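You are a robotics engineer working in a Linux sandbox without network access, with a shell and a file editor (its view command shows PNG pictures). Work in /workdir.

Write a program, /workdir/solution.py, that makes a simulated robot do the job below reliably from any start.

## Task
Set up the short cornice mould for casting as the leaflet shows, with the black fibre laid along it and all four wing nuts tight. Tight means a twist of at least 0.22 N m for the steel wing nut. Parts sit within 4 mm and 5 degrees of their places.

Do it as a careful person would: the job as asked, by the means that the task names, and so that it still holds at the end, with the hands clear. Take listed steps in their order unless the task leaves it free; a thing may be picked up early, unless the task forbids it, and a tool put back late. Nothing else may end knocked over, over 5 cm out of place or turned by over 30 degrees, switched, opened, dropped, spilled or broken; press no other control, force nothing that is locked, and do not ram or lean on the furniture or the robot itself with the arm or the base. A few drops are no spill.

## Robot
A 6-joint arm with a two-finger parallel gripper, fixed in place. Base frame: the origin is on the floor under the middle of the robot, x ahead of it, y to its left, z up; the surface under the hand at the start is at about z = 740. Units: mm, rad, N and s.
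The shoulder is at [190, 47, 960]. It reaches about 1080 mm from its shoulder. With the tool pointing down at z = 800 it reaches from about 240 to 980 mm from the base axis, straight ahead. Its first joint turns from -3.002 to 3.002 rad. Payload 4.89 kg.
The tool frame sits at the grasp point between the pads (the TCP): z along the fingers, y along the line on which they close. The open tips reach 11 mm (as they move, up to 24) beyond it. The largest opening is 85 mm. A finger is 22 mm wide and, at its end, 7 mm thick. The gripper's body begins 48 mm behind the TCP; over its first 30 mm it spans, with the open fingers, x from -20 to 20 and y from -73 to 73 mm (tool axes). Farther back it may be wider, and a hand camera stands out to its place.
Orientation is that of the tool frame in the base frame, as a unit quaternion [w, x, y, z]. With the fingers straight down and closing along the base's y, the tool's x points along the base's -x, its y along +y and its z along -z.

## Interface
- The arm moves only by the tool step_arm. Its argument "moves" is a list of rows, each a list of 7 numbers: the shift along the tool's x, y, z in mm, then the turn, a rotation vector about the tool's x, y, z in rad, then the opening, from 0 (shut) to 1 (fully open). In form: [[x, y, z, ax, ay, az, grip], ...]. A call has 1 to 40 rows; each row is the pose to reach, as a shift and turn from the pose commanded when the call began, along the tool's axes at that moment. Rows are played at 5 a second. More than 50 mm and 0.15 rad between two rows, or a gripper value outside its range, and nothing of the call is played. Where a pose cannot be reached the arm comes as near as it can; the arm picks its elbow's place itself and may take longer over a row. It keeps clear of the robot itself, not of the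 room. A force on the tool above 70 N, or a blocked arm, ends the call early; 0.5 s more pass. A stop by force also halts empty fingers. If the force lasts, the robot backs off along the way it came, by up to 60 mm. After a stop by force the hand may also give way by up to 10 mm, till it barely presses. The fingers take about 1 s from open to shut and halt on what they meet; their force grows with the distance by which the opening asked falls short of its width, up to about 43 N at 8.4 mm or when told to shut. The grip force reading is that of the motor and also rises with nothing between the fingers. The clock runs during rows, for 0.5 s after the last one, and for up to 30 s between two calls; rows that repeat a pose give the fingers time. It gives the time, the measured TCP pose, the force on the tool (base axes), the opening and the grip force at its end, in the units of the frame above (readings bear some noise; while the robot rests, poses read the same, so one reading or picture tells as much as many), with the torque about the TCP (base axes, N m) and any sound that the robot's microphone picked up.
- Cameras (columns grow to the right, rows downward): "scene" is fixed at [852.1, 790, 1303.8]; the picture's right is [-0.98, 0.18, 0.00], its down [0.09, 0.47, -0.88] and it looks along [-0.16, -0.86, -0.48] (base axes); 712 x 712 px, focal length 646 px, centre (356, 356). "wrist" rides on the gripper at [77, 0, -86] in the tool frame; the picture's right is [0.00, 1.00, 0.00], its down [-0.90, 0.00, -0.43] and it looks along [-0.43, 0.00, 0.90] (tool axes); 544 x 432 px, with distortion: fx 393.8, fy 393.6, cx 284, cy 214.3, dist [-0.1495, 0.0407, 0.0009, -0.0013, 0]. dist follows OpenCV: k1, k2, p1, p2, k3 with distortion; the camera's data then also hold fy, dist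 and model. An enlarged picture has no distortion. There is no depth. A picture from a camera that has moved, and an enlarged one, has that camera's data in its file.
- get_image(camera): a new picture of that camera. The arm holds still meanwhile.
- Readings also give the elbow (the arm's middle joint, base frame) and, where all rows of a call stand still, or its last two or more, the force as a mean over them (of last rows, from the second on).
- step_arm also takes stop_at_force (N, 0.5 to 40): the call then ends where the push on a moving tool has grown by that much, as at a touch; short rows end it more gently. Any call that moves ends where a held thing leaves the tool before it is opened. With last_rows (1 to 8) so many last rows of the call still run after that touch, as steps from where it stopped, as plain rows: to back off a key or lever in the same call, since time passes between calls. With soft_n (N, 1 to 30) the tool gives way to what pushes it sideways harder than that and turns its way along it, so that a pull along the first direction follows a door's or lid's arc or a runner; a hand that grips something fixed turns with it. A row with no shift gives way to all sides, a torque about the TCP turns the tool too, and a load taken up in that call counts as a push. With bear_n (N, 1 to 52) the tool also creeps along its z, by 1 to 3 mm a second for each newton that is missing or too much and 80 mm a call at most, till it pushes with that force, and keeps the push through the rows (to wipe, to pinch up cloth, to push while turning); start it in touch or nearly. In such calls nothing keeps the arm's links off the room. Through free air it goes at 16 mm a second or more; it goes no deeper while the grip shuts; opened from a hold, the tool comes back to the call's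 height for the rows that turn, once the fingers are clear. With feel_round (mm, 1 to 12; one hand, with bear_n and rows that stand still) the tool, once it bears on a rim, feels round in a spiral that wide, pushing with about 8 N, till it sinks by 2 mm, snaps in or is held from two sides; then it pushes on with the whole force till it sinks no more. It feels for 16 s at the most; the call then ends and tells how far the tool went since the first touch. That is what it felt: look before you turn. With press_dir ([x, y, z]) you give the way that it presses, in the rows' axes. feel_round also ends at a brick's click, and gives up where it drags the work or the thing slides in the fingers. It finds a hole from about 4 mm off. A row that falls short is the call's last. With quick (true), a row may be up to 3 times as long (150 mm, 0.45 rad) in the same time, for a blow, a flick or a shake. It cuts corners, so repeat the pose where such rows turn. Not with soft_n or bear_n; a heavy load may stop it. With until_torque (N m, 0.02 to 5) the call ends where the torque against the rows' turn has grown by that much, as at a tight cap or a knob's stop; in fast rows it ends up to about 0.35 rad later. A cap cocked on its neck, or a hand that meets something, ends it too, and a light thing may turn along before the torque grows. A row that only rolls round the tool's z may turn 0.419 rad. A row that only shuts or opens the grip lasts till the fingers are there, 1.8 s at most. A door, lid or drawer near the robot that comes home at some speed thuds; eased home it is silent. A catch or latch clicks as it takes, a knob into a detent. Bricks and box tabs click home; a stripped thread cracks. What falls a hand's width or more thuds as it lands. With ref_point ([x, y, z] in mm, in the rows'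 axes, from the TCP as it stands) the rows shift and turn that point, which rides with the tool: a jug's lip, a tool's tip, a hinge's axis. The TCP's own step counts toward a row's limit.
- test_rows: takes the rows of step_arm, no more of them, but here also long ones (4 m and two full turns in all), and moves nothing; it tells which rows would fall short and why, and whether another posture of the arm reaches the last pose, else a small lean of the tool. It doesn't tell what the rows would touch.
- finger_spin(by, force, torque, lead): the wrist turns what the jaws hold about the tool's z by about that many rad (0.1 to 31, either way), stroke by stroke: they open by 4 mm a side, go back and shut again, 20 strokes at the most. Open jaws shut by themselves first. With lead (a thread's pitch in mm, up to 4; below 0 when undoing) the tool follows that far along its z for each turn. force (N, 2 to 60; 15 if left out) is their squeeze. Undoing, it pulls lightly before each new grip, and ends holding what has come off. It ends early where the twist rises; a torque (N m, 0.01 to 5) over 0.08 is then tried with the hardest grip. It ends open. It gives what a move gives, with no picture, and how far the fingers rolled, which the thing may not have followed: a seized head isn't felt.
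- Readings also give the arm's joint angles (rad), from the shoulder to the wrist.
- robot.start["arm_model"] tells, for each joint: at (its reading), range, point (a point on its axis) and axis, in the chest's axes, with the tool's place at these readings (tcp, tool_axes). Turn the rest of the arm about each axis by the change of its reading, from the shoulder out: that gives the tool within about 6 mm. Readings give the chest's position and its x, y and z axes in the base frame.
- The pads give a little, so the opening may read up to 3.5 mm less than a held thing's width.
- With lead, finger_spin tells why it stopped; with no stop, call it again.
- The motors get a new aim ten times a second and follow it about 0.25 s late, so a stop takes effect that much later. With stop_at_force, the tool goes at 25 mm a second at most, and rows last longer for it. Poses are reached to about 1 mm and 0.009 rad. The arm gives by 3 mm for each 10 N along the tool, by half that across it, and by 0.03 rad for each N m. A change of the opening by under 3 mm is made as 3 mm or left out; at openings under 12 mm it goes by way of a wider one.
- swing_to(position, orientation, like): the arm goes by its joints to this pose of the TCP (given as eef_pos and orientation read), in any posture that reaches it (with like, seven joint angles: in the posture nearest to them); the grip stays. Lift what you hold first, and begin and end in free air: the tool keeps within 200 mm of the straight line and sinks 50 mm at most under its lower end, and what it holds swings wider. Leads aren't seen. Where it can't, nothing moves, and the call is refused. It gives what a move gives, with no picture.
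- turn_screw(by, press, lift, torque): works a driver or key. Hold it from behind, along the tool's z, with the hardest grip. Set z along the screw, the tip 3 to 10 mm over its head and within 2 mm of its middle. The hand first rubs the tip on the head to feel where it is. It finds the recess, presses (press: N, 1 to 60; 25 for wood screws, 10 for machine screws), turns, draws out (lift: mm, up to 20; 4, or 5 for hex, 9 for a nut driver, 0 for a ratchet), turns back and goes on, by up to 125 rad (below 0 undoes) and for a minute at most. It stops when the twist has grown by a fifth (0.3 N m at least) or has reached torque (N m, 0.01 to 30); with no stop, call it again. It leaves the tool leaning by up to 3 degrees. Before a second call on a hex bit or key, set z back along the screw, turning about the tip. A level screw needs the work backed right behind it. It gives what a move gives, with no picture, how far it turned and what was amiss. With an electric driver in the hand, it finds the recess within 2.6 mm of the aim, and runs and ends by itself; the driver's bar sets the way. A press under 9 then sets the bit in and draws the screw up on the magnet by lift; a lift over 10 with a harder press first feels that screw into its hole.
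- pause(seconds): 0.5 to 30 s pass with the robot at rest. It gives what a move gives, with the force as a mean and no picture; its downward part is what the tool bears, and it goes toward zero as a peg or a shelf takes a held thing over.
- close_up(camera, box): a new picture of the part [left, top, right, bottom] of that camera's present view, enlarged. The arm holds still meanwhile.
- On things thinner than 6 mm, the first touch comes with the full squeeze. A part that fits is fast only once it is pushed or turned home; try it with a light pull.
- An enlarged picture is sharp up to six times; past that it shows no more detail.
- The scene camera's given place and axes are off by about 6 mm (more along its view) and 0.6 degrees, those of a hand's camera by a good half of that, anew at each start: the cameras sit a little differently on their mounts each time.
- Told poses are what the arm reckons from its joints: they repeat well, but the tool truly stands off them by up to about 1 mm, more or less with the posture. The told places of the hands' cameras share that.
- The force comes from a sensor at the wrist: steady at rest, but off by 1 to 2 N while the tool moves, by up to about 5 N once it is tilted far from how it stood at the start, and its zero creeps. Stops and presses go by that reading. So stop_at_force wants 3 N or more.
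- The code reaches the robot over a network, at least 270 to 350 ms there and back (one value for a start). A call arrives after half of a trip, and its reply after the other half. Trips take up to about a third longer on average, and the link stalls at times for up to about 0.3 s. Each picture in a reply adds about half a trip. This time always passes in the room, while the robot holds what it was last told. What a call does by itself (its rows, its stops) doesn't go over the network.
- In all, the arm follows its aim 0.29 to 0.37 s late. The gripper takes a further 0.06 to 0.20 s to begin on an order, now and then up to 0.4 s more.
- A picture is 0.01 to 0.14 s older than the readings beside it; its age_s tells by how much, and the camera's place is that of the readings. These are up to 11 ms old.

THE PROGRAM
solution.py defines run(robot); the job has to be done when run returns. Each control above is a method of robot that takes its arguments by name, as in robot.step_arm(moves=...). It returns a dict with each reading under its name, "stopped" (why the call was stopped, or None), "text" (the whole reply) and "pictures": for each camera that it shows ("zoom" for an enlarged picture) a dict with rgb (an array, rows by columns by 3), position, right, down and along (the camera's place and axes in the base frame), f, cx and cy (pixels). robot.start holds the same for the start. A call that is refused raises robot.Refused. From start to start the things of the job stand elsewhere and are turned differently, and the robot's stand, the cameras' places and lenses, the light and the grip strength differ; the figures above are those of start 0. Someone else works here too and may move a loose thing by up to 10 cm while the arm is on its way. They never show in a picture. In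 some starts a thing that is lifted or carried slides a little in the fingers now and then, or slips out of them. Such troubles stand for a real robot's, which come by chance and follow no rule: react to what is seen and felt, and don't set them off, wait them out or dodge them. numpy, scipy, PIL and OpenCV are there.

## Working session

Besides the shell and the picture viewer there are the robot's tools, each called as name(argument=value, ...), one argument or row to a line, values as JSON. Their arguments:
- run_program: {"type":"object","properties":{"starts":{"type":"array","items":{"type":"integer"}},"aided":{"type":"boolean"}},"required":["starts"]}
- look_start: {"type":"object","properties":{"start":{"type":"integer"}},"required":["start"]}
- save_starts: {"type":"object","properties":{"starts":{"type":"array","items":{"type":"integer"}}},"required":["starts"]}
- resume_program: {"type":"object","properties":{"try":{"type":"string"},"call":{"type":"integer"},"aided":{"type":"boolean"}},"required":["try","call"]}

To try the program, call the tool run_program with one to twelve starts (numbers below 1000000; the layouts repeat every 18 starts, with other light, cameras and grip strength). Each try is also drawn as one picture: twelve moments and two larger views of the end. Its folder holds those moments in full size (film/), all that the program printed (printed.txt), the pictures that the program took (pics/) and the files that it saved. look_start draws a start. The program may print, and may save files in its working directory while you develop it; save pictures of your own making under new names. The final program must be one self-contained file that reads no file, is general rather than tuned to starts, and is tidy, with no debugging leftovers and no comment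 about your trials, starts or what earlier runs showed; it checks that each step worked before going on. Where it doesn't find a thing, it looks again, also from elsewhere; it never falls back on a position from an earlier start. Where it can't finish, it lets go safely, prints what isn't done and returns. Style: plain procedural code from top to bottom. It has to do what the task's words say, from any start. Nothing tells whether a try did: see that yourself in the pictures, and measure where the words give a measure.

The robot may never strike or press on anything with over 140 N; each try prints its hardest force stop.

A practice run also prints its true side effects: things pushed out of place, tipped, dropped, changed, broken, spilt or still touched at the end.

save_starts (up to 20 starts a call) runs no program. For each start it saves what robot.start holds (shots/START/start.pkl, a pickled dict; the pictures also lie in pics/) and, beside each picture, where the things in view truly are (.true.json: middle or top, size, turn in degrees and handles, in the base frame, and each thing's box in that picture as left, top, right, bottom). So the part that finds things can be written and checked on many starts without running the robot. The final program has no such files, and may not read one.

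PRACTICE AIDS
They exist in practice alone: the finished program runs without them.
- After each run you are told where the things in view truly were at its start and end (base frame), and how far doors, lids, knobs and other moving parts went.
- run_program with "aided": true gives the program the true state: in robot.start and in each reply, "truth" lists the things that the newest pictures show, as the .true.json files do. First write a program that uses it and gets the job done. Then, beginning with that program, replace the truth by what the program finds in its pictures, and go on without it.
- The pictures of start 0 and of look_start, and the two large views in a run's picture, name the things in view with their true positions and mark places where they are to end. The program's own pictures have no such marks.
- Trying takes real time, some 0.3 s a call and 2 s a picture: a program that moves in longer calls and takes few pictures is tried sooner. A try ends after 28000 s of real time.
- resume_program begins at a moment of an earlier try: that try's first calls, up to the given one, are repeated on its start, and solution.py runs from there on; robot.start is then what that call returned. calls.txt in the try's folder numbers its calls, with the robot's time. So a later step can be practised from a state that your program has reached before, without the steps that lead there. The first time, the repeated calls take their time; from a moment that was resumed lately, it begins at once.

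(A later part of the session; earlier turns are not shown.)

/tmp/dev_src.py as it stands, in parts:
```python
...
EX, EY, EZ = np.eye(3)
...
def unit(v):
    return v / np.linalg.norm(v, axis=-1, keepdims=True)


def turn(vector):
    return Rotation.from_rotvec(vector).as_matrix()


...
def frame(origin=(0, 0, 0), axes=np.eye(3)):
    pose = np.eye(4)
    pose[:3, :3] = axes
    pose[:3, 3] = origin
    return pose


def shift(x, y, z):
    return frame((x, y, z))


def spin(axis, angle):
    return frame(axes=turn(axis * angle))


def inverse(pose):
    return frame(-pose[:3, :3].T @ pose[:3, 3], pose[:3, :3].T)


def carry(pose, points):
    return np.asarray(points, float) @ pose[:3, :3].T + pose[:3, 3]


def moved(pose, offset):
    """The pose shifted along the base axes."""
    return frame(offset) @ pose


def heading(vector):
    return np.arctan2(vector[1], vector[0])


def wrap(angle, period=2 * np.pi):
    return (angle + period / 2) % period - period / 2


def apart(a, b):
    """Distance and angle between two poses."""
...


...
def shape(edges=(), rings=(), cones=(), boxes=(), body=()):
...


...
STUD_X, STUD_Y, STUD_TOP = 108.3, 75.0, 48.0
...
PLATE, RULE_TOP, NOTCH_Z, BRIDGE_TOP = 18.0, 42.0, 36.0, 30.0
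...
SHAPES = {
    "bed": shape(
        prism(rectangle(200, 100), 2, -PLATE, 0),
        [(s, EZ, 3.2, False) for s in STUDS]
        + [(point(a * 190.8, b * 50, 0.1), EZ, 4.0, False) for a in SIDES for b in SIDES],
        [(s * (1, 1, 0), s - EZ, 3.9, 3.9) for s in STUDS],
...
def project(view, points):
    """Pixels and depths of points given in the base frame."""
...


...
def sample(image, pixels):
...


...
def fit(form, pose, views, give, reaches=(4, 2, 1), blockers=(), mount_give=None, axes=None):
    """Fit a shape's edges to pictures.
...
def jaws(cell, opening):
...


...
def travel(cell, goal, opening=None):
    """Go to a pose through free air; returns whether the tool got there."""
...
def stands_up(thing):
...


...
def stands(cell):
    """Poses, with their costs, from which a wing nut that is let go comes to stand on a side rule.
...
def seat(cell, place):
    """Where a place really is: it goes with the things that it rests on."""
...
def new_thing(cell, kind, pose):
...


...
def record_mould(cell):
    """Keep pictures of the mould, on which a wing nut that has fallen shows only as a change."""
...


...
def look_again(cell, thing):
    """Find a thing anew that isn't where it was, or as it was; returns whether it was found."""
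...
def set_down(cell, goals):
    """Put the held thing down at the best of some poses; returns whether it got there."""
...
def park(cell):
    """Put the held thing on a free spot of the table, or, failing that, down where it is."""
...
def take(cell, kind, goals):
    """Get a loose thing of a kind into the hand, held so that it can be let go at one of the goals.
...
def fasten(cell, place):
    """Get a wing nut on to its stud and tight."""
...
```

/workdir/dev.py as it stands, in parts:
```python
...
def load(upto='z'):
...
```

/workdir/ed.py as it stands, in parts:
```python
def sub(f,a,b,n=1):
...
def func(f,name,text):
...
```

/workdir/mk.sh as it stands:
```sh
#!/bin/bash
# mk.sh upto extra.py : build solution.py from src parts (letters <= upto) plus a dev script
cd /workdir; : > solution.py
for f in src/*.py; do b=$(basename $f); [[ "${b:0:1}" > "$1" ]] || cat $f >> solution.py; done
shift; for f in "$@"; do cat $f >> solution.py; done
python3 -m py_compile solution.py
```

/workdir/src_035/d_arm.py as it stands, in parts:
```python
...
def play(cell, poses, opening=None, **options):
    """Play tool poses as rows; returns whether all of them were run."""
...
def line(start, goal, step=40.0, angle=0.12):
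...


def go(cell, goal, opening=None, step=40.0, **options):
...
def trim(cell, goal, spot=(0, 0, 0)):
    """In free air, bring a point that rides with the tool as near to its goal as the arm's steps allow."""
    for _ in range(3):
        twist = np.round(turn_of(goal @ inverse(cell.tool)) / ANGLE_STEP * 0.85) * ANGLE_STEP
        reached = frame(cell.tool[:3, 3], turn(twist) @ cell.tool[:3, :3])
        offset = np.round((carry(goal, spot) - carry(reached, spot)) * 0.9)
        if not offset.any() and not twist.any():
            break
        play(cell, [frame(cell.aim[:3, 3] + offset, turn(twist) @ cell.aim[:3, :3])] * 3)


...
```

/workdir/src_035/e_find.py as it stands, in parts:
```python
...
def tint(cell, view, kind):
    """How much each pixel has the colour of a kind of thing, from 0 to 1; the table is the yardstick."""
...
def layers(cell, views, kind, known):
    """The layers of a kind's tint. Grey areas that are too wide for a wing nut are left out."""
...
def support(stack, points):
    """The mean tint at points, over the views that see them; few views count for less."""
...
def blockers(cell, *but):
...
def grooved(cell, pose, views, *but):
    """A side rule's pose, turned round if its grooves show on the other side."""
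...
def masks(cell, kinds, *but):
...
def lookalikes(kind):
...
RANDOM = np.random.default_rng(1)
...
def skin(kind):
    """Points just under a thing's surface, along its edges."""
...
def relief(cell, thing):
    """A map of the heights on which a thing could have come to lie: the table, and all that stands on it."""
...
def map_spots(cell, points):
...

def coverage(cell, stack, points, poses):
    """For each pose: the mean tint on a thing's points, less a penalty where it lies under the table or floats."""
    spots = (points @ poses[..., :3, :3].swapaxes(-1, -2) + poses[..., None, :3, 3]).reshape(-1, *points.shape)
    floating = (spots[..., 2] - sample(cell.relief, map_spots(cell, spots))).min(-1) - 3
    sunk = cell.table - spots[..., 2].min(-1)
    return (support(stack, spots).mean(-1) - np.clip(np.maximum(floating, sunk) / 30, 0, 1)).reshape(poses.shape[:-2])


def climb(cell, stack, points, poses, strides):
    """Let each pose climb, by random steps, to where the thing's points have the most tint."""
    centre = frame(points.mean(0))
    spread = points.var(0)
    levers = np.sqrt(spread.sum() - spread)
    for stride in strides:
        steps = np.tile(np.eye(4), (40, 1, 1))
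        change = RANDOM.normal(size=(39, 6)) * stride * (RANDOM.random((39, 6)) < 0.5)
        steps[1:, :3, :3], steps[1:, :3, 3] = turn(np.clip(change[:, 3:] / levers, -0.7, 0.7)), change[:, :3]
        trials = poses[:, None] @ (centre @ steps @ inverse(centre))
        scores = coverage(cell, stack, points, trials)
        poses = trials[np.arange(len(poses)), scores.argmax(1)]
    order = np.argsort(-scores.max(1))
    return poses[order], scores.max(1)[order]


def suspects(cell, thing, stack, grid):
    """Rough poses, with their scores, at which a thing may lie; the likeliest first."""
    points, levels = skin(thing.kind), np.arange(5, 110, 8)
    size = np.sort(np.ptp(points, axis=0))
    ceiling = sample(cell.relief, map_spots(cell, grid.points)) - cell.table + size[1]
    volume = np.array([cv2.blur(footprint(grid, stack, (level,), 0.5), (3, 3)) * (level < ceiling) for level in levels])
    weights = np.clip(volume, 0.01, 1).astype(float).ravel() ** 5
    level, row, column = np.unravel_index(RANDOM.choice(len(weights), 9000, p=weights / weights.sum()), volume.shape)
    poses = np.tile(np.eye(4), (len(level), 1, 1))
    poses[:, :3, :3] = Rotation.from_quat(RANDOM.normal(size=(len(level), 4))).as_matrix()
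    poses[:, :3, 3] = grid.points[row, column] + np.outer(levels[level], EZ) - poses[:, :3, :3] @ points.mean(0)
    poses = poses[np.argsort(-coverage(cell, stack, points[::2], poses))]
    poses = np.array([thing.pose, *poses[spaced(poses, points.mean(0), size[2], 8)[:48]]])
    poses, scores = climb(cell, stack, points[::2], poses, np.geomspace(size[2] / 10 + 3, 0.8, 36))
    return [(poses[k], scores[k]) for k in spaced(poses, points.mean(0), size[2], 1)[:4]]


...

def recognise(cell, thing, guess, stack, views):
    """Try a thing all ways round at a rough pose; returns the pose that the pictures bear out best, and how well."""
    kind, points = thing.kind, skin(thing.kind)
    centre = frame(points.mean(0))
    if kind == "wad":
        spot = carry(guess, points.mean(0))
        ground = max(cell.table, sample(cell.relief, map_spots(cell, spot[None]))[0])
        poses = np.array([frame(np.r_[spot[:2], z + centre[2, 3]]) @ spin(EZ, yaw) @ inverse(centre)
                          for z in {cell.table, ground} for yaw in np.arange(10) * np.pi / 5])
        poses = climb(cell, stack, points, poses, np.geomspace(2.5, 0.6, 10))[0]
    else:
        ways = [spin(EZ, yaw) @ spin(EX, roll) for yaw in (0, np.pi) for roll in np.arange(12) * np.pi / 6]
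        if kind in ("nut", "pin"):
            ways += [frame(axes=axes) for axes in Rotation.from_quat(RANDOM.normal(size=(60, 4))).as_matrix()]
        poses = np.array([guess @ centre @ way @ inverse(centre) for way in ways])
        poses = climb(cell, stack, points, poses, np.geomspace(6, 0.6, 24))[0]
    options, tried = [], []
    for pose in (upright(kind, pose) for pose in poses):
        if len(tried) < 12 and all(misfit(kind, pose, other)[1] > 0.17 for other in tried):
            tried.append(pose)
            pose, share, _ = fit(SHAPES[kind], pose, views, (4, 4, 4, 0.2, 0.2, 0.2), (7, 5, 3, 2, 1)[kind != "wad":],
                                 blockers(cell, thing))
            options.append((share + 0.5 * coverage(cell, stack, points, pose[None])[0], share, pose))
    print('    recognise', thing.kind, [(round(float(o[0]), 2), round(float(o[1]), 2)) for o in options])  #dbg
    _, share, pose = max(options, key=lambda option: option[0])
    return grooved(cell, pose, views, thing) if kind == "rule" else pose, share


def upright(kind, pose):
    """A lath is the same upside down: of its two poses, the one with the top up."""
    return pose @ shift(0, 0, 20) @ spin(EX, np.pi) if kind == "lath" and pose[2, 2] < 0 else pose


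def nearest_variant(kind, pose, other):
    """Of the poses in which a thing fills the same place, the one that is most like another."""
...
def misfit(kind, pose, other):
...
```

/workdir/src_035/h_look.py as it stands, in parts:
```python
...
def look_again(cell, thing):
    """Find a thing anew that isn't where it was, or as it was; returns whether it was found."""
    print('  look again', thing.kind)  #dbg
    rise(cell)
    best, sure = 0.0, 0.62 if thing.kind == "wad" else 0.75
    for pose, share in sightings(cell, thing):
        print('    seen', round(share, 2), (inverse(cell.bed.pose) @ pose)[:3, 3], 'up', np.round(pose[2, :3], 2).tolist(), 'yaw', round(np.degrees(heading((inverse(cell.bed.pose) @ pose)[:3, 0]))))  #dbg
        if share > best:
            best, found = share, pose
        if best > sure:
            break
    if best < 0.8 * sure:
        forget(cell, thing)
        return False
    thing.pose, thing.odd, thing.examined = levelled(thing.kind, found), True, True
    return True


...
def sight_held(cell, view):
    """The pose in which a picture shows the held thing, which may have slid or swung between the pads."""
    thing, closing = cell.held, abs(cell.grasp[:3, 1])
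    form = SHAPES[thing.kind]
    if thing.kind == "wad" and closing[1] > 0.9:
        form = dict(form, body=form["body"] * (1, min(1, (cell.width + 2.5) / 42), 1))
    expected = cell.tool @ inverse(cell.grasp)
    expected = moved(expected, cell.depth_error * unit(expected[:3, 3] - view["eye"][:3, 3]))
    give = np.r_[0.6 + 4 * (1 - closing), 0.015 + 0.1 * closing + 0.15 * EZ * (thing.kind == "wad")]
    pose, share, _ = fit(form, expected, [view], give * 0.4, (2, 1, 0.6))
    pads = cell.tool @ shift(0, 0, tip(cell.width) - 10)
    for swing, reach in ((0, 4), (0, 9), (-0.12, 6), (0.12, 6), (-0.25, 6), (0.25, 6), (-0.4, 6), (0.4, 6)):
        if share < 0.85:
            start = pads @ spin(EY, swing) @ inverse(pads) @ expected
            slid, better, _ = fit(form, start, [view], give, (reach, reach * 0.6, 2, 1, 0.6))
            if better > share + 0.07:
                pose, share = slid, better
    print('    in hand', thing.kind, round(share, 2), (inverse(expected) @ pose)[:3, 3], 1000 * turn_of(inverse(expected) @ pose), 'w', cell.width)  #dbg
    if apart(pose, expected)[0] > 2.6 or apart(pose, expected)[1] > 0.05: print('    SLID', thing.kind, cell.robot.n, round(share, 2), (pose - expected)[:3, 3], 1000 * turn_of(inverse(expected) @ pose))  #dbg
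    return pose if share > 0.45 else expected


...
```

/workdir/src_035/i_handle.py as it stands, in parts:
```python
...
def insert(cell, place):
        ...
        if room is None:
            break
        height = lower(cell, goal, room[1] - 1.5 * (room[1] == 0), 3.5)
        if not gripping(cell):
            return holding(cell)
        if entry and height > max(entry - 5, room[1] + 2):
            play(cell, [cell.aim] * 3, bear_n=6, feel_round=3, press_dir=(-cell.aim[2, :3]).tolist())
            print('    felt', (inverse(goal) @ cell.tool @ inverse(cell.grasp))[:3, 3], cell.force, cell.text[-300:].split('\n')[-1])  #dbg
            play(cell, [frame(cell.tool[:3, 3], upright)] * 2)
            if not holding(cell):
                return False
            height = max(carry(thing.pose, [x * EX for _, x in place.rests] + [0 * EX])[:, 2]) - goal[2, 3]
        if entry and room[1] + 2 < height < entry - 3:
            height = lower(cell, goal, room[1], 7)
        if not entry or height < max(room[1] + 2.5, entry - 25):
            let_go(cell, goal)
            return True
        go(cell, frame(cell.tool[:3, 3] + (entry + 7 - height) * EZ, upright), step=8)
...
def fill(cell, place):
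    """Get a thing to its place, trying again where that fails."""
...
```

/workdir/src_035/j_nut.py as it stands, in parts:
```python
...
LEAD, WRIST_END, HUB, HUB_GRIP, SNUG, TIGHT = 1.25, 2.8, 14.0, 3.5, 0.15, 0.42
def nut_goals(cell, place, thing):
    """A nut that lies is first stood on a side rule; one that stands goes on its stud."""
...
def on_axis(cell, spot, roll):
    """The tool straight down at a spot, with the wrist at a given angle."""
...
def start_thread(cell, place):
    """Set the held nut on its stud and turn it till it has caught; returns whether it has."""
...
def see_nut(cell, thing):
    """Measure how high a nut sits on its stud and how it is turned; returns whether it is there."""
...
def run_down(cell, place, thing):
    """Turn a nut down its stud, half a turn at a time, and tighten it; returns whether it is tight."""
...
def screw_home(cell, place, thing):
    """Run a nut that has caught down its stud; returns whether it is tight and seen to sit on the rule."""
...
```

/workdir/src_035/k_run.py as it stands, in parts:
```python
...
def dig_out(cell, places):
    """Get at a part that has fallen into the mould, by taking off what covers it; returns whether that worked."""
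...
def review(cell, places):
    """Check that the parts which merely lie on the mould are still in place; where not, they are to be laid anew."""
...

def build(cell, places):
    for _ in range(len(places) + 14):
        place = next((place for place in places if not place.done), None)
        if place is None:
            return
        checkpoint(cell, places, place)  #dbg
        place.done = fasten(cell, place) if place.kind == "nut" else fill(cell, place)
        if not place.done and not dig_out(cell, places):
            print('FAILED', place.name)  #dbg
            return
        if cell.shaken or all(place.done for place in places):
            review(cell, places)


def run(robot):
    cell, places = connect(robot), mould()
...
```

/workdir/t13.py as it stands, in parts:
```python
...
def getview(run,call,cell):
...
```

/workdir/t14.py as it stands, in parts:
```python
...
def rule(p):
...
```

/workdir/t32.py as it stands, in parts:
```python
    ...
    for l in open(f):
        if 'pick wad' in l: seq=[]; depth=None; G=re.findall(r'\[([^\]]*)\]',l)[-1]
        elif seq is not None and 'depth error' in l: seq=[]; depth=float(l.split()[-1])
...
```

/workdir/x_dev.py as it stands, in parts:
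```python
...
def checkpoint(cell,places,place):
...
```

```bash
cd /workdir && cat ed.py && python3 - <<'E'
from ed import *
func('e_find.py','climb','''def climb(merit, points, poses, strides):
    """Let each pose of a thing with these points climb, by random steps, to where a measure of merit is highest."""
    centre = frame(points.mean(0))
    spread = points.var(0)
    levers = np.sqrt(spread.sum() - spread)
    for stride in strides:
        steps = np.tile(np.eye(4), (40, 1, 1))
        change = RANDOM.normal(size=(39, 6)) * stride * (RANDOM.random((39, 6)) < 0.5)
        steps[1:, :3, :3], steps[1:, :3, 3] = turn(np.clip(change[:, 3:] / levers, -0.7, 0.7)), change[:, :3]
        trials = poses[:, None] @ (centre @ steps @ inverse(centre))
        scores = merit(trials.reshape(-1, 4, 4)).reshape(len(poses), -1)
        poses = trials[np.arange(len(poses)), scores.argmax(1)]
    order = np.argsort(-scores.max(1))
    return poses[order], scores.max(1)[order]
''')
func('e_find.py','coverage','''def coverage(cell, stack, points, poses):
    """For each pose: the mean tint on a thing's points, less a penalty where it lies under the table or floats."""
    spots = points @ poses[:, :3, :3].swapaxes(1, 2) + poses[:, None, :3, 3]
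    floating = (spots[..., 2] - sample(cell.relief, map_spots(cell, spots))).min(1) - 3
    sunk = cell.table - spots[..., 2].min(1)
    return support(stack, spots).mean(1) - np.clip(np.maximum(floating, sunk) / 30, 0, 1)


def creases(view):
    """For each of eight directions: how far each pixel is from a colour step across it."""
    smooth = cv2.GaussianBlur(view["soft"], (0, 0), 1.5)
    right, down = 2 * cv2.Sobel(smooth, -1, 1, 0), 2 * cv2.Sobel(smooth, -1, 0, 1)
    plain = cv2.Canny(right.astype(np.int16), down.astype(np.int16), 12, 24, L2gradient=True) == 0
    across = np.arctan2(np.sum(2 * right * down, -1), np.sum(right ** 2 - down ** 2, -1)) / 2
    return np.array([cv2.distanceTransform(np.uint8(plain | (abs(wrap(across - k * np.pi / 8, np.pi)) > 0.3)), cv2.DIST_L2, 3)
                     for k in range(8)])


@functools.lru_cache(maxsize=None)
def wire(kind):
    """Points on a small thing's edges, each with the edge's direction and the normals of its two faces."""
    parts = []
    for a, b, one, other in SHAPES[kind]["edges"]:
        count = round(np.linalg.norm(b - a) / 7)
        parts += [(a + (k + 0.5) / count * (b - a), unit(b - a), one, other) for k in range(count)]
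    for centre, axis, radius, hollow in SHAPES[kind]["rings"]:
        parts += [(centre + radius * spoke, np.cross(axis, spoke), axis, axis if hollow else spoke)
                  for spoke in turn(np.outer(np.arange(10) * np.pi / 5, EZ)) @ EX]
    return np.array(parts)


def agreement(fields, parts, poses):
    """For each pose: how well a thing's edges lie on the creases of some pictures."""
    spots, ways, one, other = np.einsum("nij,mkj->knmi", poses[:, :3, :3], parts)
    spots, shares = spots + poses[:, None, :3, 3], []
    for view, field in fields:
        pixels, depth = project(view, spots)
        along, sight = project(view, spots + ways)[0] - pixels, view["eye"][:3, 3] - spots
        seen = np.maximum(np.sum(one * sight, -1), np.sum(other * sight, -1)) > 0
        x, y = np.clip(pixels.round(), 0, np.array(field.shape[:0:-1]) - 1).astype(int).transpose(2, 0, 1)
        way = np.round(np.arctan2(along[..., 0], -along[..., 1]) * 8 / np.pi).astype(int) % 8
        shares.append(np.sum(seen / (1 + (field[way, y, x] * depth / view["f"] / 1.2) ** 2), 1) / seen.sum(1))
    return np.mean(shares, 0)
''')
sub('e_find.py','''    poses = poses[np.argsort(-coverage(cell, stack, points[::2], poses))]''','''    merit = functools.partial(coverage, cell, stack, points[::2])
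    poses = poses[np.argsort(-merit(poses))]''')
sub('e_find.py','climb(cell, stack, points[::2], poses, np.geomspace(size[2]','climb(merit, points, poses, np.geomspace(size[2]')
func('e_find.py','recognise','''def recognise(cell, thing, guess, stack, views):
    """Try a thing all ways round at a rough pose; returns the pose that the pictures bear out best, and how well.

    A wing nut has the colour of the bed, so its edges count more than its tint.
    """
    kind, points = thing.kind, skin(thing.kind)
    centre, fields = frame(points.mean(0)), [(view, creases(view)) for view in views if kind == "nut"]

    def merit(poses):
        return 0.5 * coverage(cell, stack, points, poses) + (agreement(fields, wire(kind), poses) if fields else 0)

    if kind == "wad":
        spot = carry(guess, points.mean(0))
        ground = max(cell.table, sample(cell.relief, map_spots(cell, spot[None]))[0])
        poses = np.array([frame(np.r_[spot[:2], z + centre[2, 3]]) @ spin(EZ, yaw) @ inverse(centre)
                          for z in {cell.table, ground} for yaw in np.arange(10) * np.pi / 5])
        poses = climb(merit, points, poses, np.geomspace(2.5, 0.6, 10))[0]
    else:
        ways = [spin(EZ, yaw) @ spin(EX, roll) for yaw in (0, np.pi) for roll in np.arange(12) * np.pi / 6]
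        if kind in ("nut", "pin"):
            ways += [frame(axes=axes) for axes in Rotation.from_quat(RANDOM.normal(size=(60, 4))).as_matrix()]
        poses = np.array([guess @ centre @ way @ inverse(centre) for way in ways])
        poses = climb(merit, points, poses, np.geomspace(6, 0.6, 24))[0]
    options, tried = [], []
    for pose in (upright(kind, pose) for pose in poses):
        if len(tried) < 12 and all(misfit(kind, pose, other)[1] > 0.17 for other in tried):
            tried.append(pose)
            pose, share, _ = fit(SHAPES[kind], pose, views, (4, 4, 4, 0.2, 0.2, 0.2),
                                 (7, 5, 3, 2, 1)[{"wad": 0, "nut": 2}.get(kind, 1):], blockers(cell, thing))
            options.append((share + merit(pose[None])[0], share, pose))
    print('    recognise', thing.kind, [(round(float(o[0]), 2), round(float(o[1]), 2)) for o in options])  #dbg
    _, share, pose = max(options, key=lambda option: option[0])
    return grooved(cell, pose, views, thing) if kind == "rule" else pose, share
''')
E
cat > t35.py <<'E'
from t13 import *
import re,time,io,contextlib
from multiprocessing import Pool
cases=[]
for f in sorted(glob.glob('runs/03[1235]_*/log.txt')):
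    L=open(f).read().split('\n'); call=0
    for i,l in enumerate(L):
        m=re.match(r'== (\S+) call (\d+)',l)
        if m: call=int(m[2])
        if 'recognise nut' in l and call:
            pics=[int(x) for x in re.findall(r'\[pic (\d+)',l)]
            sus=[x for x in L[max(0,i-3):i] if 'suspect' in x]
            if len(pics)==3 and sus:
                cases.append((f.split('/')[1],call,pics,[float(x) for x in re.search(r'suspect \[([^\]]*)\]',sus[-1])[1].split()],L[i+1].strip()))
def one(c):
    run,call,pics,spot,old=c
    cell,places,n=pickle.load(open(glob.glob(f'runs/{run}/state_{call:04d}_*')[0],'rb'))
    thing=new_thing(cell,'nut',cell.bed.pose@shift(*spot))
    s=np.array([float(x) for x in re.search(r'\[([^\]]*)\]',old)[1].split()])
    cell.things=[t for t in cell.things if t is thing or t.kind!='nut' or np.linalg.norm(t.pose[:3,3]-thing.pose[:3,3])>40]
    cell.relief=relief(cell,thing)
    views=[getview(run,p,cell) for p in pics]
    close=layers(cell,views,'nut',masks(cell,lookalikes('nut'),thing))
    t=time.time()
    with contextlib.redirect_stdout(io.StringIO()): pose,share=recognise(cell,thing,frame(carry(cell.bed.pose,s+(2,2,-3))),close,views)
    P=inverse(cell.bed.pose)@pose
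    return f'{run} {pics[0]} | {old[:62]} | {share:.2f} {P[:3,3].round(1)} {pose[2,:3].round(2)} {time.time()-t:.0f}s'
print(len(cases))
with Pool(8) as p:
    for r in p.map(one,[c for c in cases if 'seen' in c[4] and float(c[4].split()[1])>0.45][-44:]): print(re.sub(' +',' ',r))
E
nproc; OMP_NUM_THREADS=1 python3 t35.py
```

```text
def sub(f,a,b,n=1):
    f='/workdir/src/'+f if not f.startswith('/') else f
    s=open(f).read(); assert s.count(a)==n,(f,a,s.count(a)); open(f,'w').write(s.replace(a,b))
def func(f,name,text):
    "replace a top-level function"
    import re
    f='/workdir/src/'+f; s=open(f).read(); i=s.index(f'def {name}(')
    m=re.search(r'\n\n\n(?=\S)|\n\n(?=#)',s[i:]); j=i+m.start() if m else len(s.rstrip('\n'))
    open(f,'w').write(s[:i]+text.strip('\n')+s[j:])
2
114
031_start69 465 | seen 0.49 [-496.8 -60.5 83.2] up [-0.3, -0.95, -0.13] yaw 1 | 0.55 [-483.1 -48.7 41.7] [ 0.88 0.4 -0.27] 37s
031_start69 495 | seen 0.6 [-223.9 29.1 96.5] up [0.79, -0.33, -0.51] yaw 27 | 0.59 [-204.6 33.6 108.1] [0.84 0.52 0.17] 33s
031_start69 510 | seen 0.49 [-510.8 -60. 69.3] up [0.45, 0.75, 0.49] yaw 0 | 0.69 [-489.5 -48.9 35.1] [-0.87 0.31 -0.37] 32s
031_start69 516 | seen 0.52 [-494.9 -57.4 84.6] up [0.41, 0.89, -0.19] yaw -1 | 0.55 [-485.4 -47.5 33.8] [-0.93 -0.26 -0.25] 32s
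031_start69 540 | seen 0.55 [-222.3 29. 97.2] up [-0.76, 0.31, -0.56] yaw - | 0.61 [-213.8 41.1 108.9] [ 1. -0.04 -0.02] 31s
031_start69 566 | seen 0.73 [-345.7 133.7 11.7] up [0.99, 0.07, -0.11] yaw 15 | 0.79 [-324.8 136.3 3.2] [-0.93 -0.32 0.16] 33s
031_start69 590 | seen 0.46 [-564.1 -17.3 48.4] up [-0.0, -0.52, 0.85] yaw -1 | 0.57 [-571.5 -15.2 2.3] [ 0.98 0.11 -0.14] 32s
031_start69 620 | seen 0.53 [-226.4 29.6 94.1] up [-0.79, 0.3, -0.53] yaw -1 | 0.59 [-204.9 35. 106.6] [0.86 0.5 0.09] 33s
031_start69 626 | seen 0.65 [-340.7 132.9 6.1] up [0.98, -0.06, -0.21] yaw - | 0.71 [-321.8 143. -2.9] [-0.79 -0.59 0.18] 33s
031_start69 659 | seen 0.5 [-178.9 -121.2 98.2] up [-0.63, -0.39, -0.67] yaw 1 | 0.74 [-175.2 -138.1 106.8] [-0.64 -0.52 0.57] 29s
031_start69 665 | seen 0.66 [-237.4 -24.1 1.5] up [-0.93, 0.36, 0.06] yaw -1 | 0.67 [-238.8 -29.5 7.1] [ 0.77 -0.46 -0.45] 33s
031_start71 482 | seen 0.93 [375.6 215. -10.9] up [0.27, -0.96, -0.0] yaw 10 | 0.93 [375.7 215. -11. ] [ 0.27 -0.96 0. ] 33s
031_start71 514 | seen 0.91 [ 126. -197.9 -10.7] up [-0.27, 0.96, -0.0] yaw -8 | 0.91 [ 126.1 -197.9 -10.7] [ 0.27 -0.96 -0.01] 33s
031_start71 549 | seen 0.46 [-138.4 -74.8 73.2] up [0.67, -0.51, -0.54] yaw - | 0.94 [-108. -74.4 40.9] [0. 0.01 1. ] 37s
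031_start71 593 | seen 0.9 [ 142. -195.8 -18.9] up [-0.0, -0.01, 1.0] yaw 8 | 0.90 [ 142. -195.8 -18.9] [-0. -0.01 1. ] 32s
033_start73 236 | seen 0.92 [ 578.6 -222.3 -6.2] up [0.0, -0.86, -0.5] yaw 160 | 0.91 [ 578.6 -222.3 -6.2] [ 0. -0.86 -0.5 ] 36s
033_start73 367 | seen 0.94 [420.3 -89.4 -6.2] up [0.0, -0.86, -0.51] yaw -77 | 0.94 [420.3 -89.4 -6.2] [-0. 0.86 -0.51] 33s
033_start75 383 | seen 0.91 [-120.9 -223. -6.3] up [0.0, 0.86, -0.5] yaw -44 | 0.91 [-120.9 -223. -6.3] [ 0. 0.86 -0.5 ] 35s
033_start81 264 | seen 0.84 [486.1 -29.5 -7.8] up [0.0, -0.87, -0.49] yaw 158 | 0.83 [486.1 -29.5 -7.8] [ 0. -0.87 -0.49] 39s
033_start85 174 | seen 0.83 [ 360.3 -164.4 -10.2] up [0.27, 0.96, -0.01] yaw 62 | 0.83 [ 360.4 -164.4 -10.2] [-0.27 -0.96 -0. ] 31s
033_start86 329 | seen 0.8 [ 491.6 -177. -7.4] up [-0.01, 0.87, -0.5] yaw -13 | 0.81 [ 491.6 -177. -7.4] [-0.01 0.87 -0.5 ] 36s
033_start86 388 | seen 0.69 [-138.2 -73.7 40.9] up [-0.01, -0.01, 1.0] yaw -8 | 0.69 [-138.2 -73.7 40.9] [-0.01 -0.01 1. ] 32s
033_start86 433 | seen 0.57 [ 294.7 -273.6 -11.2] up [-0.57, 0.22, 0.79] yaw 8 | 0.56 [ 296. -274.6 -14.6] [-0.52 0.2 0.83] 28s
033_start86 459 | seen 0.56 [-302.9 51.5 10.1] up [0.97, 0.15, -0.17] yaw 24 | 0.64 [-281.5 57.3 0.1] [-0.95 -0.29 0.15] 34s
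033_start86 465 | seen 0.49 [-220.7 126.5 2.3] up [0.99, 0.0, 0.12] yaw 12 | 0.60 [-240.8 131.7 1.1] [ 0.71 -0.59 -0.38] 32s
033_start86 471 | seen 0.52 [-225.6 12.1 1.6] up [-0.94, -0.22, 0.25] yaw 1 | 0.60 [-226.4 16.4 -2.2] [0.99 0.04 0.09] 31s
033_start86 477 | seen 0.47 [-312.1 -67.5 7.7] up [0.78, -0.55, -0.31] yaw 9 | 0.47 [-311.6 -69.3 4.7] [-0.81 0.59 -0.03] 31s
035_start103 182 | seen 0.55 [-58.8 33.7 25.4] up [0.39, -0.04, 0.92] yaw -78 | 0.84 [-58.1 35.1 27.3] [ 0.29 -0.03 0.96] 33s
035_start103 246 | seen 0.54 [-352.4 52.6 7.8] up [-1.0, -0.05, 0.03] yaw 58 | 0.55 [-352.2 52.6 7.6] [1. 0.06 0.03] 32s
035_start103 252 | seen 0.46 [541.4 -88.1 5.2] up [-0.98, 0.12, -0.14] yaw -49 | 0.57 [523.2 -82.6 0.5] [-0.88 0.38 0.29] 33s
035_start103 258 | seen 0.5 [-265.6 128. 5.1] up [0.95, -0.3, 0.05] yaw -145 | 0.53 [-261.5 131.9 0.1] [-0.7 0.72 -0.04] 29s
035_start103 264 | seen 0.51 [ 503.4 -192.4 -0.8] up [0.86, 0.02, 0.51] yaw 101 | 0.50 [ 495.4 -196.8 8.2] [ 0.64 0.74 -0.23] 30s
035_start103 652 | seen 0.48 [-47.8 38.7 32.1] up [-0.75, -0.66, -0.08] yaw 110 | 0.95 [-58.3 35.4 27.5] [ 0.29 -0.04 0.96] 25s
035_start103 716 | seen 0.54 [-352.5 53.1 7. ] up [0.99, 0.08, 0.12] yaw -10 | 0.56 [-354.3 51.1 7.8] [-0.95 0.3 0.01] 23s
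035_start103 722 | seen 0.5 [541.8 -88.9 8. ] up [-0.98, 0.07, -0.2] yaw -28 | 0.56 [523.3 -82.2 0.4] [-0.88 0.38 0.28] 26s
035_start103 728 | seen 0.55 [-266.6 128.6 5.3] up [0.96, -0.29, -0.0] yaw -1 | 0.62 [-261.8 131.7 0.7] [-0.74 0.66 -0.11] 18s
035_start91 308 | seen 0.82 [ 351. -172.4 2. ] up [0.0, -0.01, -1.0] yaw 105 | 0.82 [ 351. -172.4 2. ] [ 0.01 -0.01 -1. ] 30s
035_start91 332 | seen 0.94 [413. -98.7 -5.6] up [-0.0, 0.86, -0.51] yaw 60 | 0.94 [413. -98.7 -5.5] [-0. 0.86 -0.51] 18s
035_start95 549 | seen 0.72 [475.1 33.5 -6.8] up [0.0, 0.87, -0.49] yaw -131 | 0.71 [475.1 33.6 -6.7] [-0. -0.87 -0.5 ] 19s
035_start95 555 | seen 0.47 [ 401.5 -276.6 -11.7] up [-0.71, -0.35, 0.61] yaw 1 | 0.60 [ 412.4 -282.9 6.7] [ 0.8 0.3 -0.53] 21s
035_start95 573 | seen 0.73 [-121.8 -63.7 3.4] up [0.93, 0.34, 0.13] yaw 114 | 0.73 [-109.4 -52.4 4.4] [0.1 0.11 0.99] 22s
035_start95 599 | seen 0.85 [475.1 33.6 -6.6] up [-0.0, 0.87, -0.5] yaw -131 | 0.85 [475.1 33.6 -6.5] [ 0. -0.87 -0.5 ] 22s
035_start95 632 | seen 0.81 [ 513.3 -129. -6.5] up [-0.01, 0.87, -0.49] yaw 7 | 0.81 [ 513.3 -129. -6.5] [ 0.01 -0.87 -0.49] 29s
035_start99 445 | seen 0.84 [ 362.5 -147.9 -7.5] up [-0.0, -0.87, -0.49] yaw - | 0.84 [ 362.5 -147.9 -7.5] [-0. -0.87 -0.49] 17s
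```

```bash
cd /workdir && python3 - <<'E'
s=open('t35.py').read()
s=s.replace("""    return f'{run} {pics[0]} | {old[:62]} | {share:.2f} {P[:3,3].round(1)} {pose[2,:3].round(2)} {time.time()-t:.0f}s'""",
"""    a=agreement([(v,creases(v)) for v in views],wire('nut'),pose[None])[0]; cv=coverage(cell,close,skin('nut'),pose[None])[0]
    rng=np.random.default_rng(0); J=np.array([frame(rng.normal(size=3)*1.5)@pose@spin(unit(rng.normal(size=3)),0.5) for _ in range(60)])
    base=agreement([(v,creases(v)) for v in views],wire('nut'),J).mean()
    sb=np.mean([fit(SHAPES['nut'],j,views,(0,)*6,(1,),blockers(cell,thing))[1] for j in J[:8]])
    return f'{run[4:]} {pics[0]} | sh {share:.2f} sb {sb:.2f} ag {a:.2f} base {base:.2f} cov {cv:.2f} {P[:3,3].round(0)}'""").replace('Pool(8)','Pool(2)').replace('>0.45][-44:]','>0.45][-44:]')
open('t35.py','w').write(s)
E
OMP_NUM_THREADS=1 python3 t35.py
```

```text
114
start69 465 | sh 0.55 sb 0.45 ag 0.46 base 0.36 cov 0.10 [-483. -49. 42.]
start69 495 | sh 0.59 sb 0.46 ag 0.60 base 0.42 cov -0.61 [-205. 34. 108.]
start69 510 | sh 0.77 sb 0.52 ag 0.41 base 0.29 cov 0.17 [-481. -63. 23.]
start69 516 | sh 0.58 sb 0.46 ag 0.55 base 0.40 cov 0.12 [-481. -62. 44.]
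start69 540 | sh 0.63 sb 0.49 ag 0.57 base 0.46 cov -0.63 [-212. 41. 109.]
start69 566 | sh 0.80 sb 0.52 ag 0.59 base 0.48 cov 0.67 [-326. 138. 2.]
start69 590 | sh 0.57 sb 0.40 ag 0.23 base 0.19 cov 0.31 [-572. -15. 2.]
start69 620 | sh 0.59 sb 0.47 ag 0.62 base 0.43 cov -0.63 [-205. 35. 107.]
start69 626 | sh 0.64 sb 0.51 ag 0.63 base 0.49 cov 0.61 [-321. 141. 3.]
start69 659 | sh 0.70 sb 0.57 ag 0.66 base 0.51 cov -0.99 [-175. -139. 107.]
start69 665 | sh 0.66 sb 0.43 ag 0.59 base 0.44 cov 0.55 [-239. -30. 4.]
start71 482 | sh 0.93 sb 0.22 ag 0.92 base 0.39 cov 0.76 [376. 215. -11.]
start71 514 | sh 0.91 sb 0.28 ag 0.91 base 0.39 cov 0.82 [ 126. -198. -11.]
start71 549 | sh 0.50 sb 0.28 ag 0.53 base 0.36 cov 0.15 [-110. -86. 69.]
start71 593 | sh 0.90 sb 0.26 ag 0.90 base 0.39 cov 0.53 [ 142. -196. -19.]
start73 236 | sh 0.92 sb 0.30 ag 0.94 base 0.41 cov 0.77 [ 579. -222. -6.]
start73 367 | sh 0.94 sb 0.25 ag 0.93 base 0.39 cov 0.73 [420. -89. -6.]
start75 383 | sh 0.91 sb 0.24 ag 0.89 base 0.39 cov 0.84 [-121. -223. -6.]
start81 264 | sh 0.83 sb 0.34 ag 0.89 base 0.41 cov 0.69 [486. -29. -8.]
start85 174 | sh 0.83 sb 0.52 ag 0.90 base 0.46 cov 0.81 [ 360. -164. -10.]
start86 329 | sh 0.81 sb 0.23 ag 0.92 base 0.41 cov 0.73 [ 492. -177. -7.]
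start86 388 | sh 0.69 sb 0.28 ag 0.82 base 0.39 cov 0.14 [-138. -74. 41.]
start86 433 | sh 0.55 sb 0.25 ag 0.44 base 0.27 cov 0.41 [ 314. -277. -2.]
start86 459 | sh 0.54 sb 0.28 ag 0.53 base 0.36 cov 0.69 [-285. 47. -1.]
start86 465 | sh 0.53 sb 0.22 ag 0.46 base 0.33 cov 0.43 [-240. 131. 1.]
start86 471 | sh 0.59 sb 0.29 ag 0.51 base 0.37 cov 0.67 [-228. 16. 2.]
start86 477 | sh 0.47 sb 0.30 ag 0.48 base 0.37 cov 0.60 [-310. -67. 4.]
start103 182 | sh 0.84 sb 0.35 ag 0.90 base 0.46 cov 0.00 [-58. 35. 27.]
start103 246 | sh 0.54 sb 0.32 ag 0.53 base 0.34 cov 0.71 [-353. 52. 7.]
start103 252 | sh 0.54 sb 0.32 ag 0.54 base 0.34 cov 0.71 [520. -87. 6.]
start103 258 | sh 0.62 sb 0.15 ag 0.49 base 0.33 cov 0.51 [-261. 132. -1.]
start103 264 | sh 0.51 sb 0.26 ag 0.52 base 0.38 cov 0.48 [ 495. -197. 8.]
start103 652 | sh 0.95 sb 0.32 ag 0.92 base 0.45 cov 0.00 [-58. 35. 28.]
start103 716 | sh 0.57 sb 0.32 ag 0.57 base 0.38 cov 0.50 [-362. 46. 5.]
start103 722 | sh 0.58 sb 0.27 ag 0.59 base 0.36 cov 0.70 [521. -87. 0.]
start103 728 | sh 0.57 sb 0.15 ag 0.52 base 0.34 cov 0.51 [-262. 132. 0.]
start91 308 | sh 0.82 sb 0.22 ag 0.85 base 0.44 cov 0.49 [ 351. -172. 2.]
start91 332 | sh 0.93 sb 0.20 ag 0.93 base 0.38 cov 0.68 [413. -99. -6.]
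start95 549 | sh 0.72 sb 0.26 ag 0.88 base 0.45 cov 0.57 [475. 34. -7.]
start95 555 | sh 0.68 sb 0.43 ag 0.32 base 0.27 cov 0.51 [ 398. -281. -8.]
start95 573 | sh 0.72 sb 0.50 ag 0.56 base 0.42 cov 0.00 [-104. -51. 9.]
start95 599 | sh 0.85 sb 0.26 ag 0.91 base 0.43 cov 0.60 [475. 34. -7.]
start95 632 | sh 0.80 sb 0.22 ag 0.89 base 0.39 cov 0.71 [ 513. -129. -7.]
start99 445 | sh 0.84 sb 0.34 ag 0.89 base 0.47 cov 0.65 [ 362. -148. -7.]
```

```bash
cd /workdir && python3 - <<'E'
from ed import *
sub('e_find.py','''    _, share, pose = max(options, key=lambda option: option[0])
    return grooved(cell, pose, views, thing) if kind == "rule" else pose, share
''','''    _, share, pose = max(options, key=lambda option: option[0])
    if kind == "nut":
        share = agreement(fields, wire(kind), pose[None])[0]
    return grooved(cell, pose, views, thing) if kind == "rule" else pose, share
''')
sub('h_look.py','''    best, sure = 0.0, 0.62 if thing.kind == "wad" else 0.75
''','''    best, (least, sure) = 0.0, {"wad": (0.5, 0.62), "nut": (0.7, 0.78)}.get(thing.kind, (0.6, 0.75))
''')
sub('h_look.py','if best < 0.8 * sure:','if best < least:')
sub('h_look.py','''        if share < 0.85:
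            start = pads''','''        if share < 0.85 and (thing.kind != "wad" or share < 0.5 and not swing):
            start = pads''')
sub('d_arm.py','''        play(cell, [frame(cell.aim[:3, 3] + offset, turn(twist) @ cell.aim[:3, :3])] * 3)
''','''        better = frame(cell.aim[:3, 3] + offset, turn(twist) @ cell.aim[:3, :3])
        play(cell, line(cell.aim, better) + [better] * 2)
''')
sub('i_handle.py','''            play(cell, [frame(cell.tool[:3, 3], upright)] * 2)
''','''            go(cell, frame(cell.tool[:3, 3], upright))
''')
func('k_run.py','build','''def build(cell, places):
    """Fill the places in their order. Where one can't be filled, that is tried anew before giving up."""
    failures = 0
    for _ in range(len(places) + 16):
        place = next((place for place in places if not place.done), None)
        if place is None or failures > 2:
            return
        checkpoint(cell, places, place)  #dbg
        place.done = fasten(cell, place) if place.kind == "nut" else fill(cell, place)
        if not place.done and not dig_out(cell, places):
            print('FAILED', place.name)  #dbg
            failures += 1
        if cell.shaken or all(place.done for place in places):
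            review(cell, places)
''')
E
grep -n "fasten\|screw_home" src/*.py
```

```text
src/j_nut.py:123:def screw_home(cell, place, thing):
src/j_nut.py:136:def fasten(cell, place):
src/j_nut.py:152:            return screw_home(cell, place, thing)
src/k_run.py:71:        place.done = fasten(cell, place) if place.kind == "nut" else fill(cell, place)
```

```bash
cd /workdir && python3 - <<'E'
from ed import *
func('j_nut.py','screw_home','''def screw_home(cell, place):
    """Run a nut that has caught down its stud; returns whether it is tight and seen to sit on the rule."""
    thing, home = place.thing, seat(cell, place)[:3, 3]
    over = on_axis(cell, thing.pose[:3, 3] + 60 * EZ, -WRIST_END)
    if apart(cell.aim, over)[0] > 45 and not travel(cell, over, 48):
        return False
    tight = run_down(cell, place, thing)
    jaws(cell, 48)
    go(cell, moved(cell.aim, 35 * EZ), step=12)
    if see_nut(cell, thing):
        return tight and thing.pose[2, 3] < home[2] + 2.5
    if look_again(cell, thing) and np.linalg.norm(thing.pose[:2, 3] - home[:2]) < 3 and stands_up(thing):
        thing.pose = frame(np.r_[home[:2], thing.pose[2, 3]]) @ spin(EZ, heading(thing.pose[:3, 0]))
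    else:
        thing.placed, place.thing = False, None
    return False
''')
func('j_nut.py','fasten','''def fasten(cell, place):
    """Get a wing nut on to its stud and tight."""
    if not cell.before:
        record_mould(cell)
    for _ in range(10):
        if place.thing:
            if screw_home(cell, place):
                return True
            continue
        if not take(cell, "nut", lambda thing: nut_goals(cell, place, thing)):
            return False
        thing = cell.held
        if not stands_up(thing):
            if set_down(cell, stands(cell)):
                spot = np.r_[thing.pose[:2, 3], cell.bed.pose[2, 3] + RULE_TOP]
                thing.pose, thing.odd = frame(spot) @ spin(EZ, heading(thing.pose[:3, 0])), True
        elif start_thread(cell, place):
            spot = seat(cell, place)[:3, 3] + (STUD_TOP - RULE_TOP - 1.1) * EZ
            thing.pose = frame(spot) @ spin(EZ, heading((cell.tool @ inverse(cell.grasp))[:3, 0]))
            cell.held, thing.placed, place.thing = None, True, thing
        if cell.held:
            park(cell)
    return False
''')
E
grep -n "cell.grasp = \|cell.grasp\b" src/j_nut.py | head -3
echo '{"drop":{"rule":0.3,"nut":0.15,"stop":0.5,"wad":0.25,"lath":0.4,"bridge":0.5,"pin":0.25},"seed":1}' > cfg.json; ./mk.sh z x_dev.py
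```

```text
23:    axis = inverse(cell.grasp) @ DOWN if cell.held else np.eye(4)
35:    goal = on_axis(cell, carry(top, cell.grasp[2, 3] * EZ), -WRIST_END) @ inverse(cell.grasp)
40:        go(cell, moved(goal, 6 * EZ) @ cell.grasp, step=12)
```

```bash
cd /workdir && echo '{"drop":{"rule":0.3,"nut":0.2,"stop":0.6,"wad":0.3,"lath":0.5,"bridge":0.6,"pin":0.3},"seed":1,"rows":[6,40]}' > cfg.json; ./mk.sh z x_dev.py
```

```text
(no output)
```

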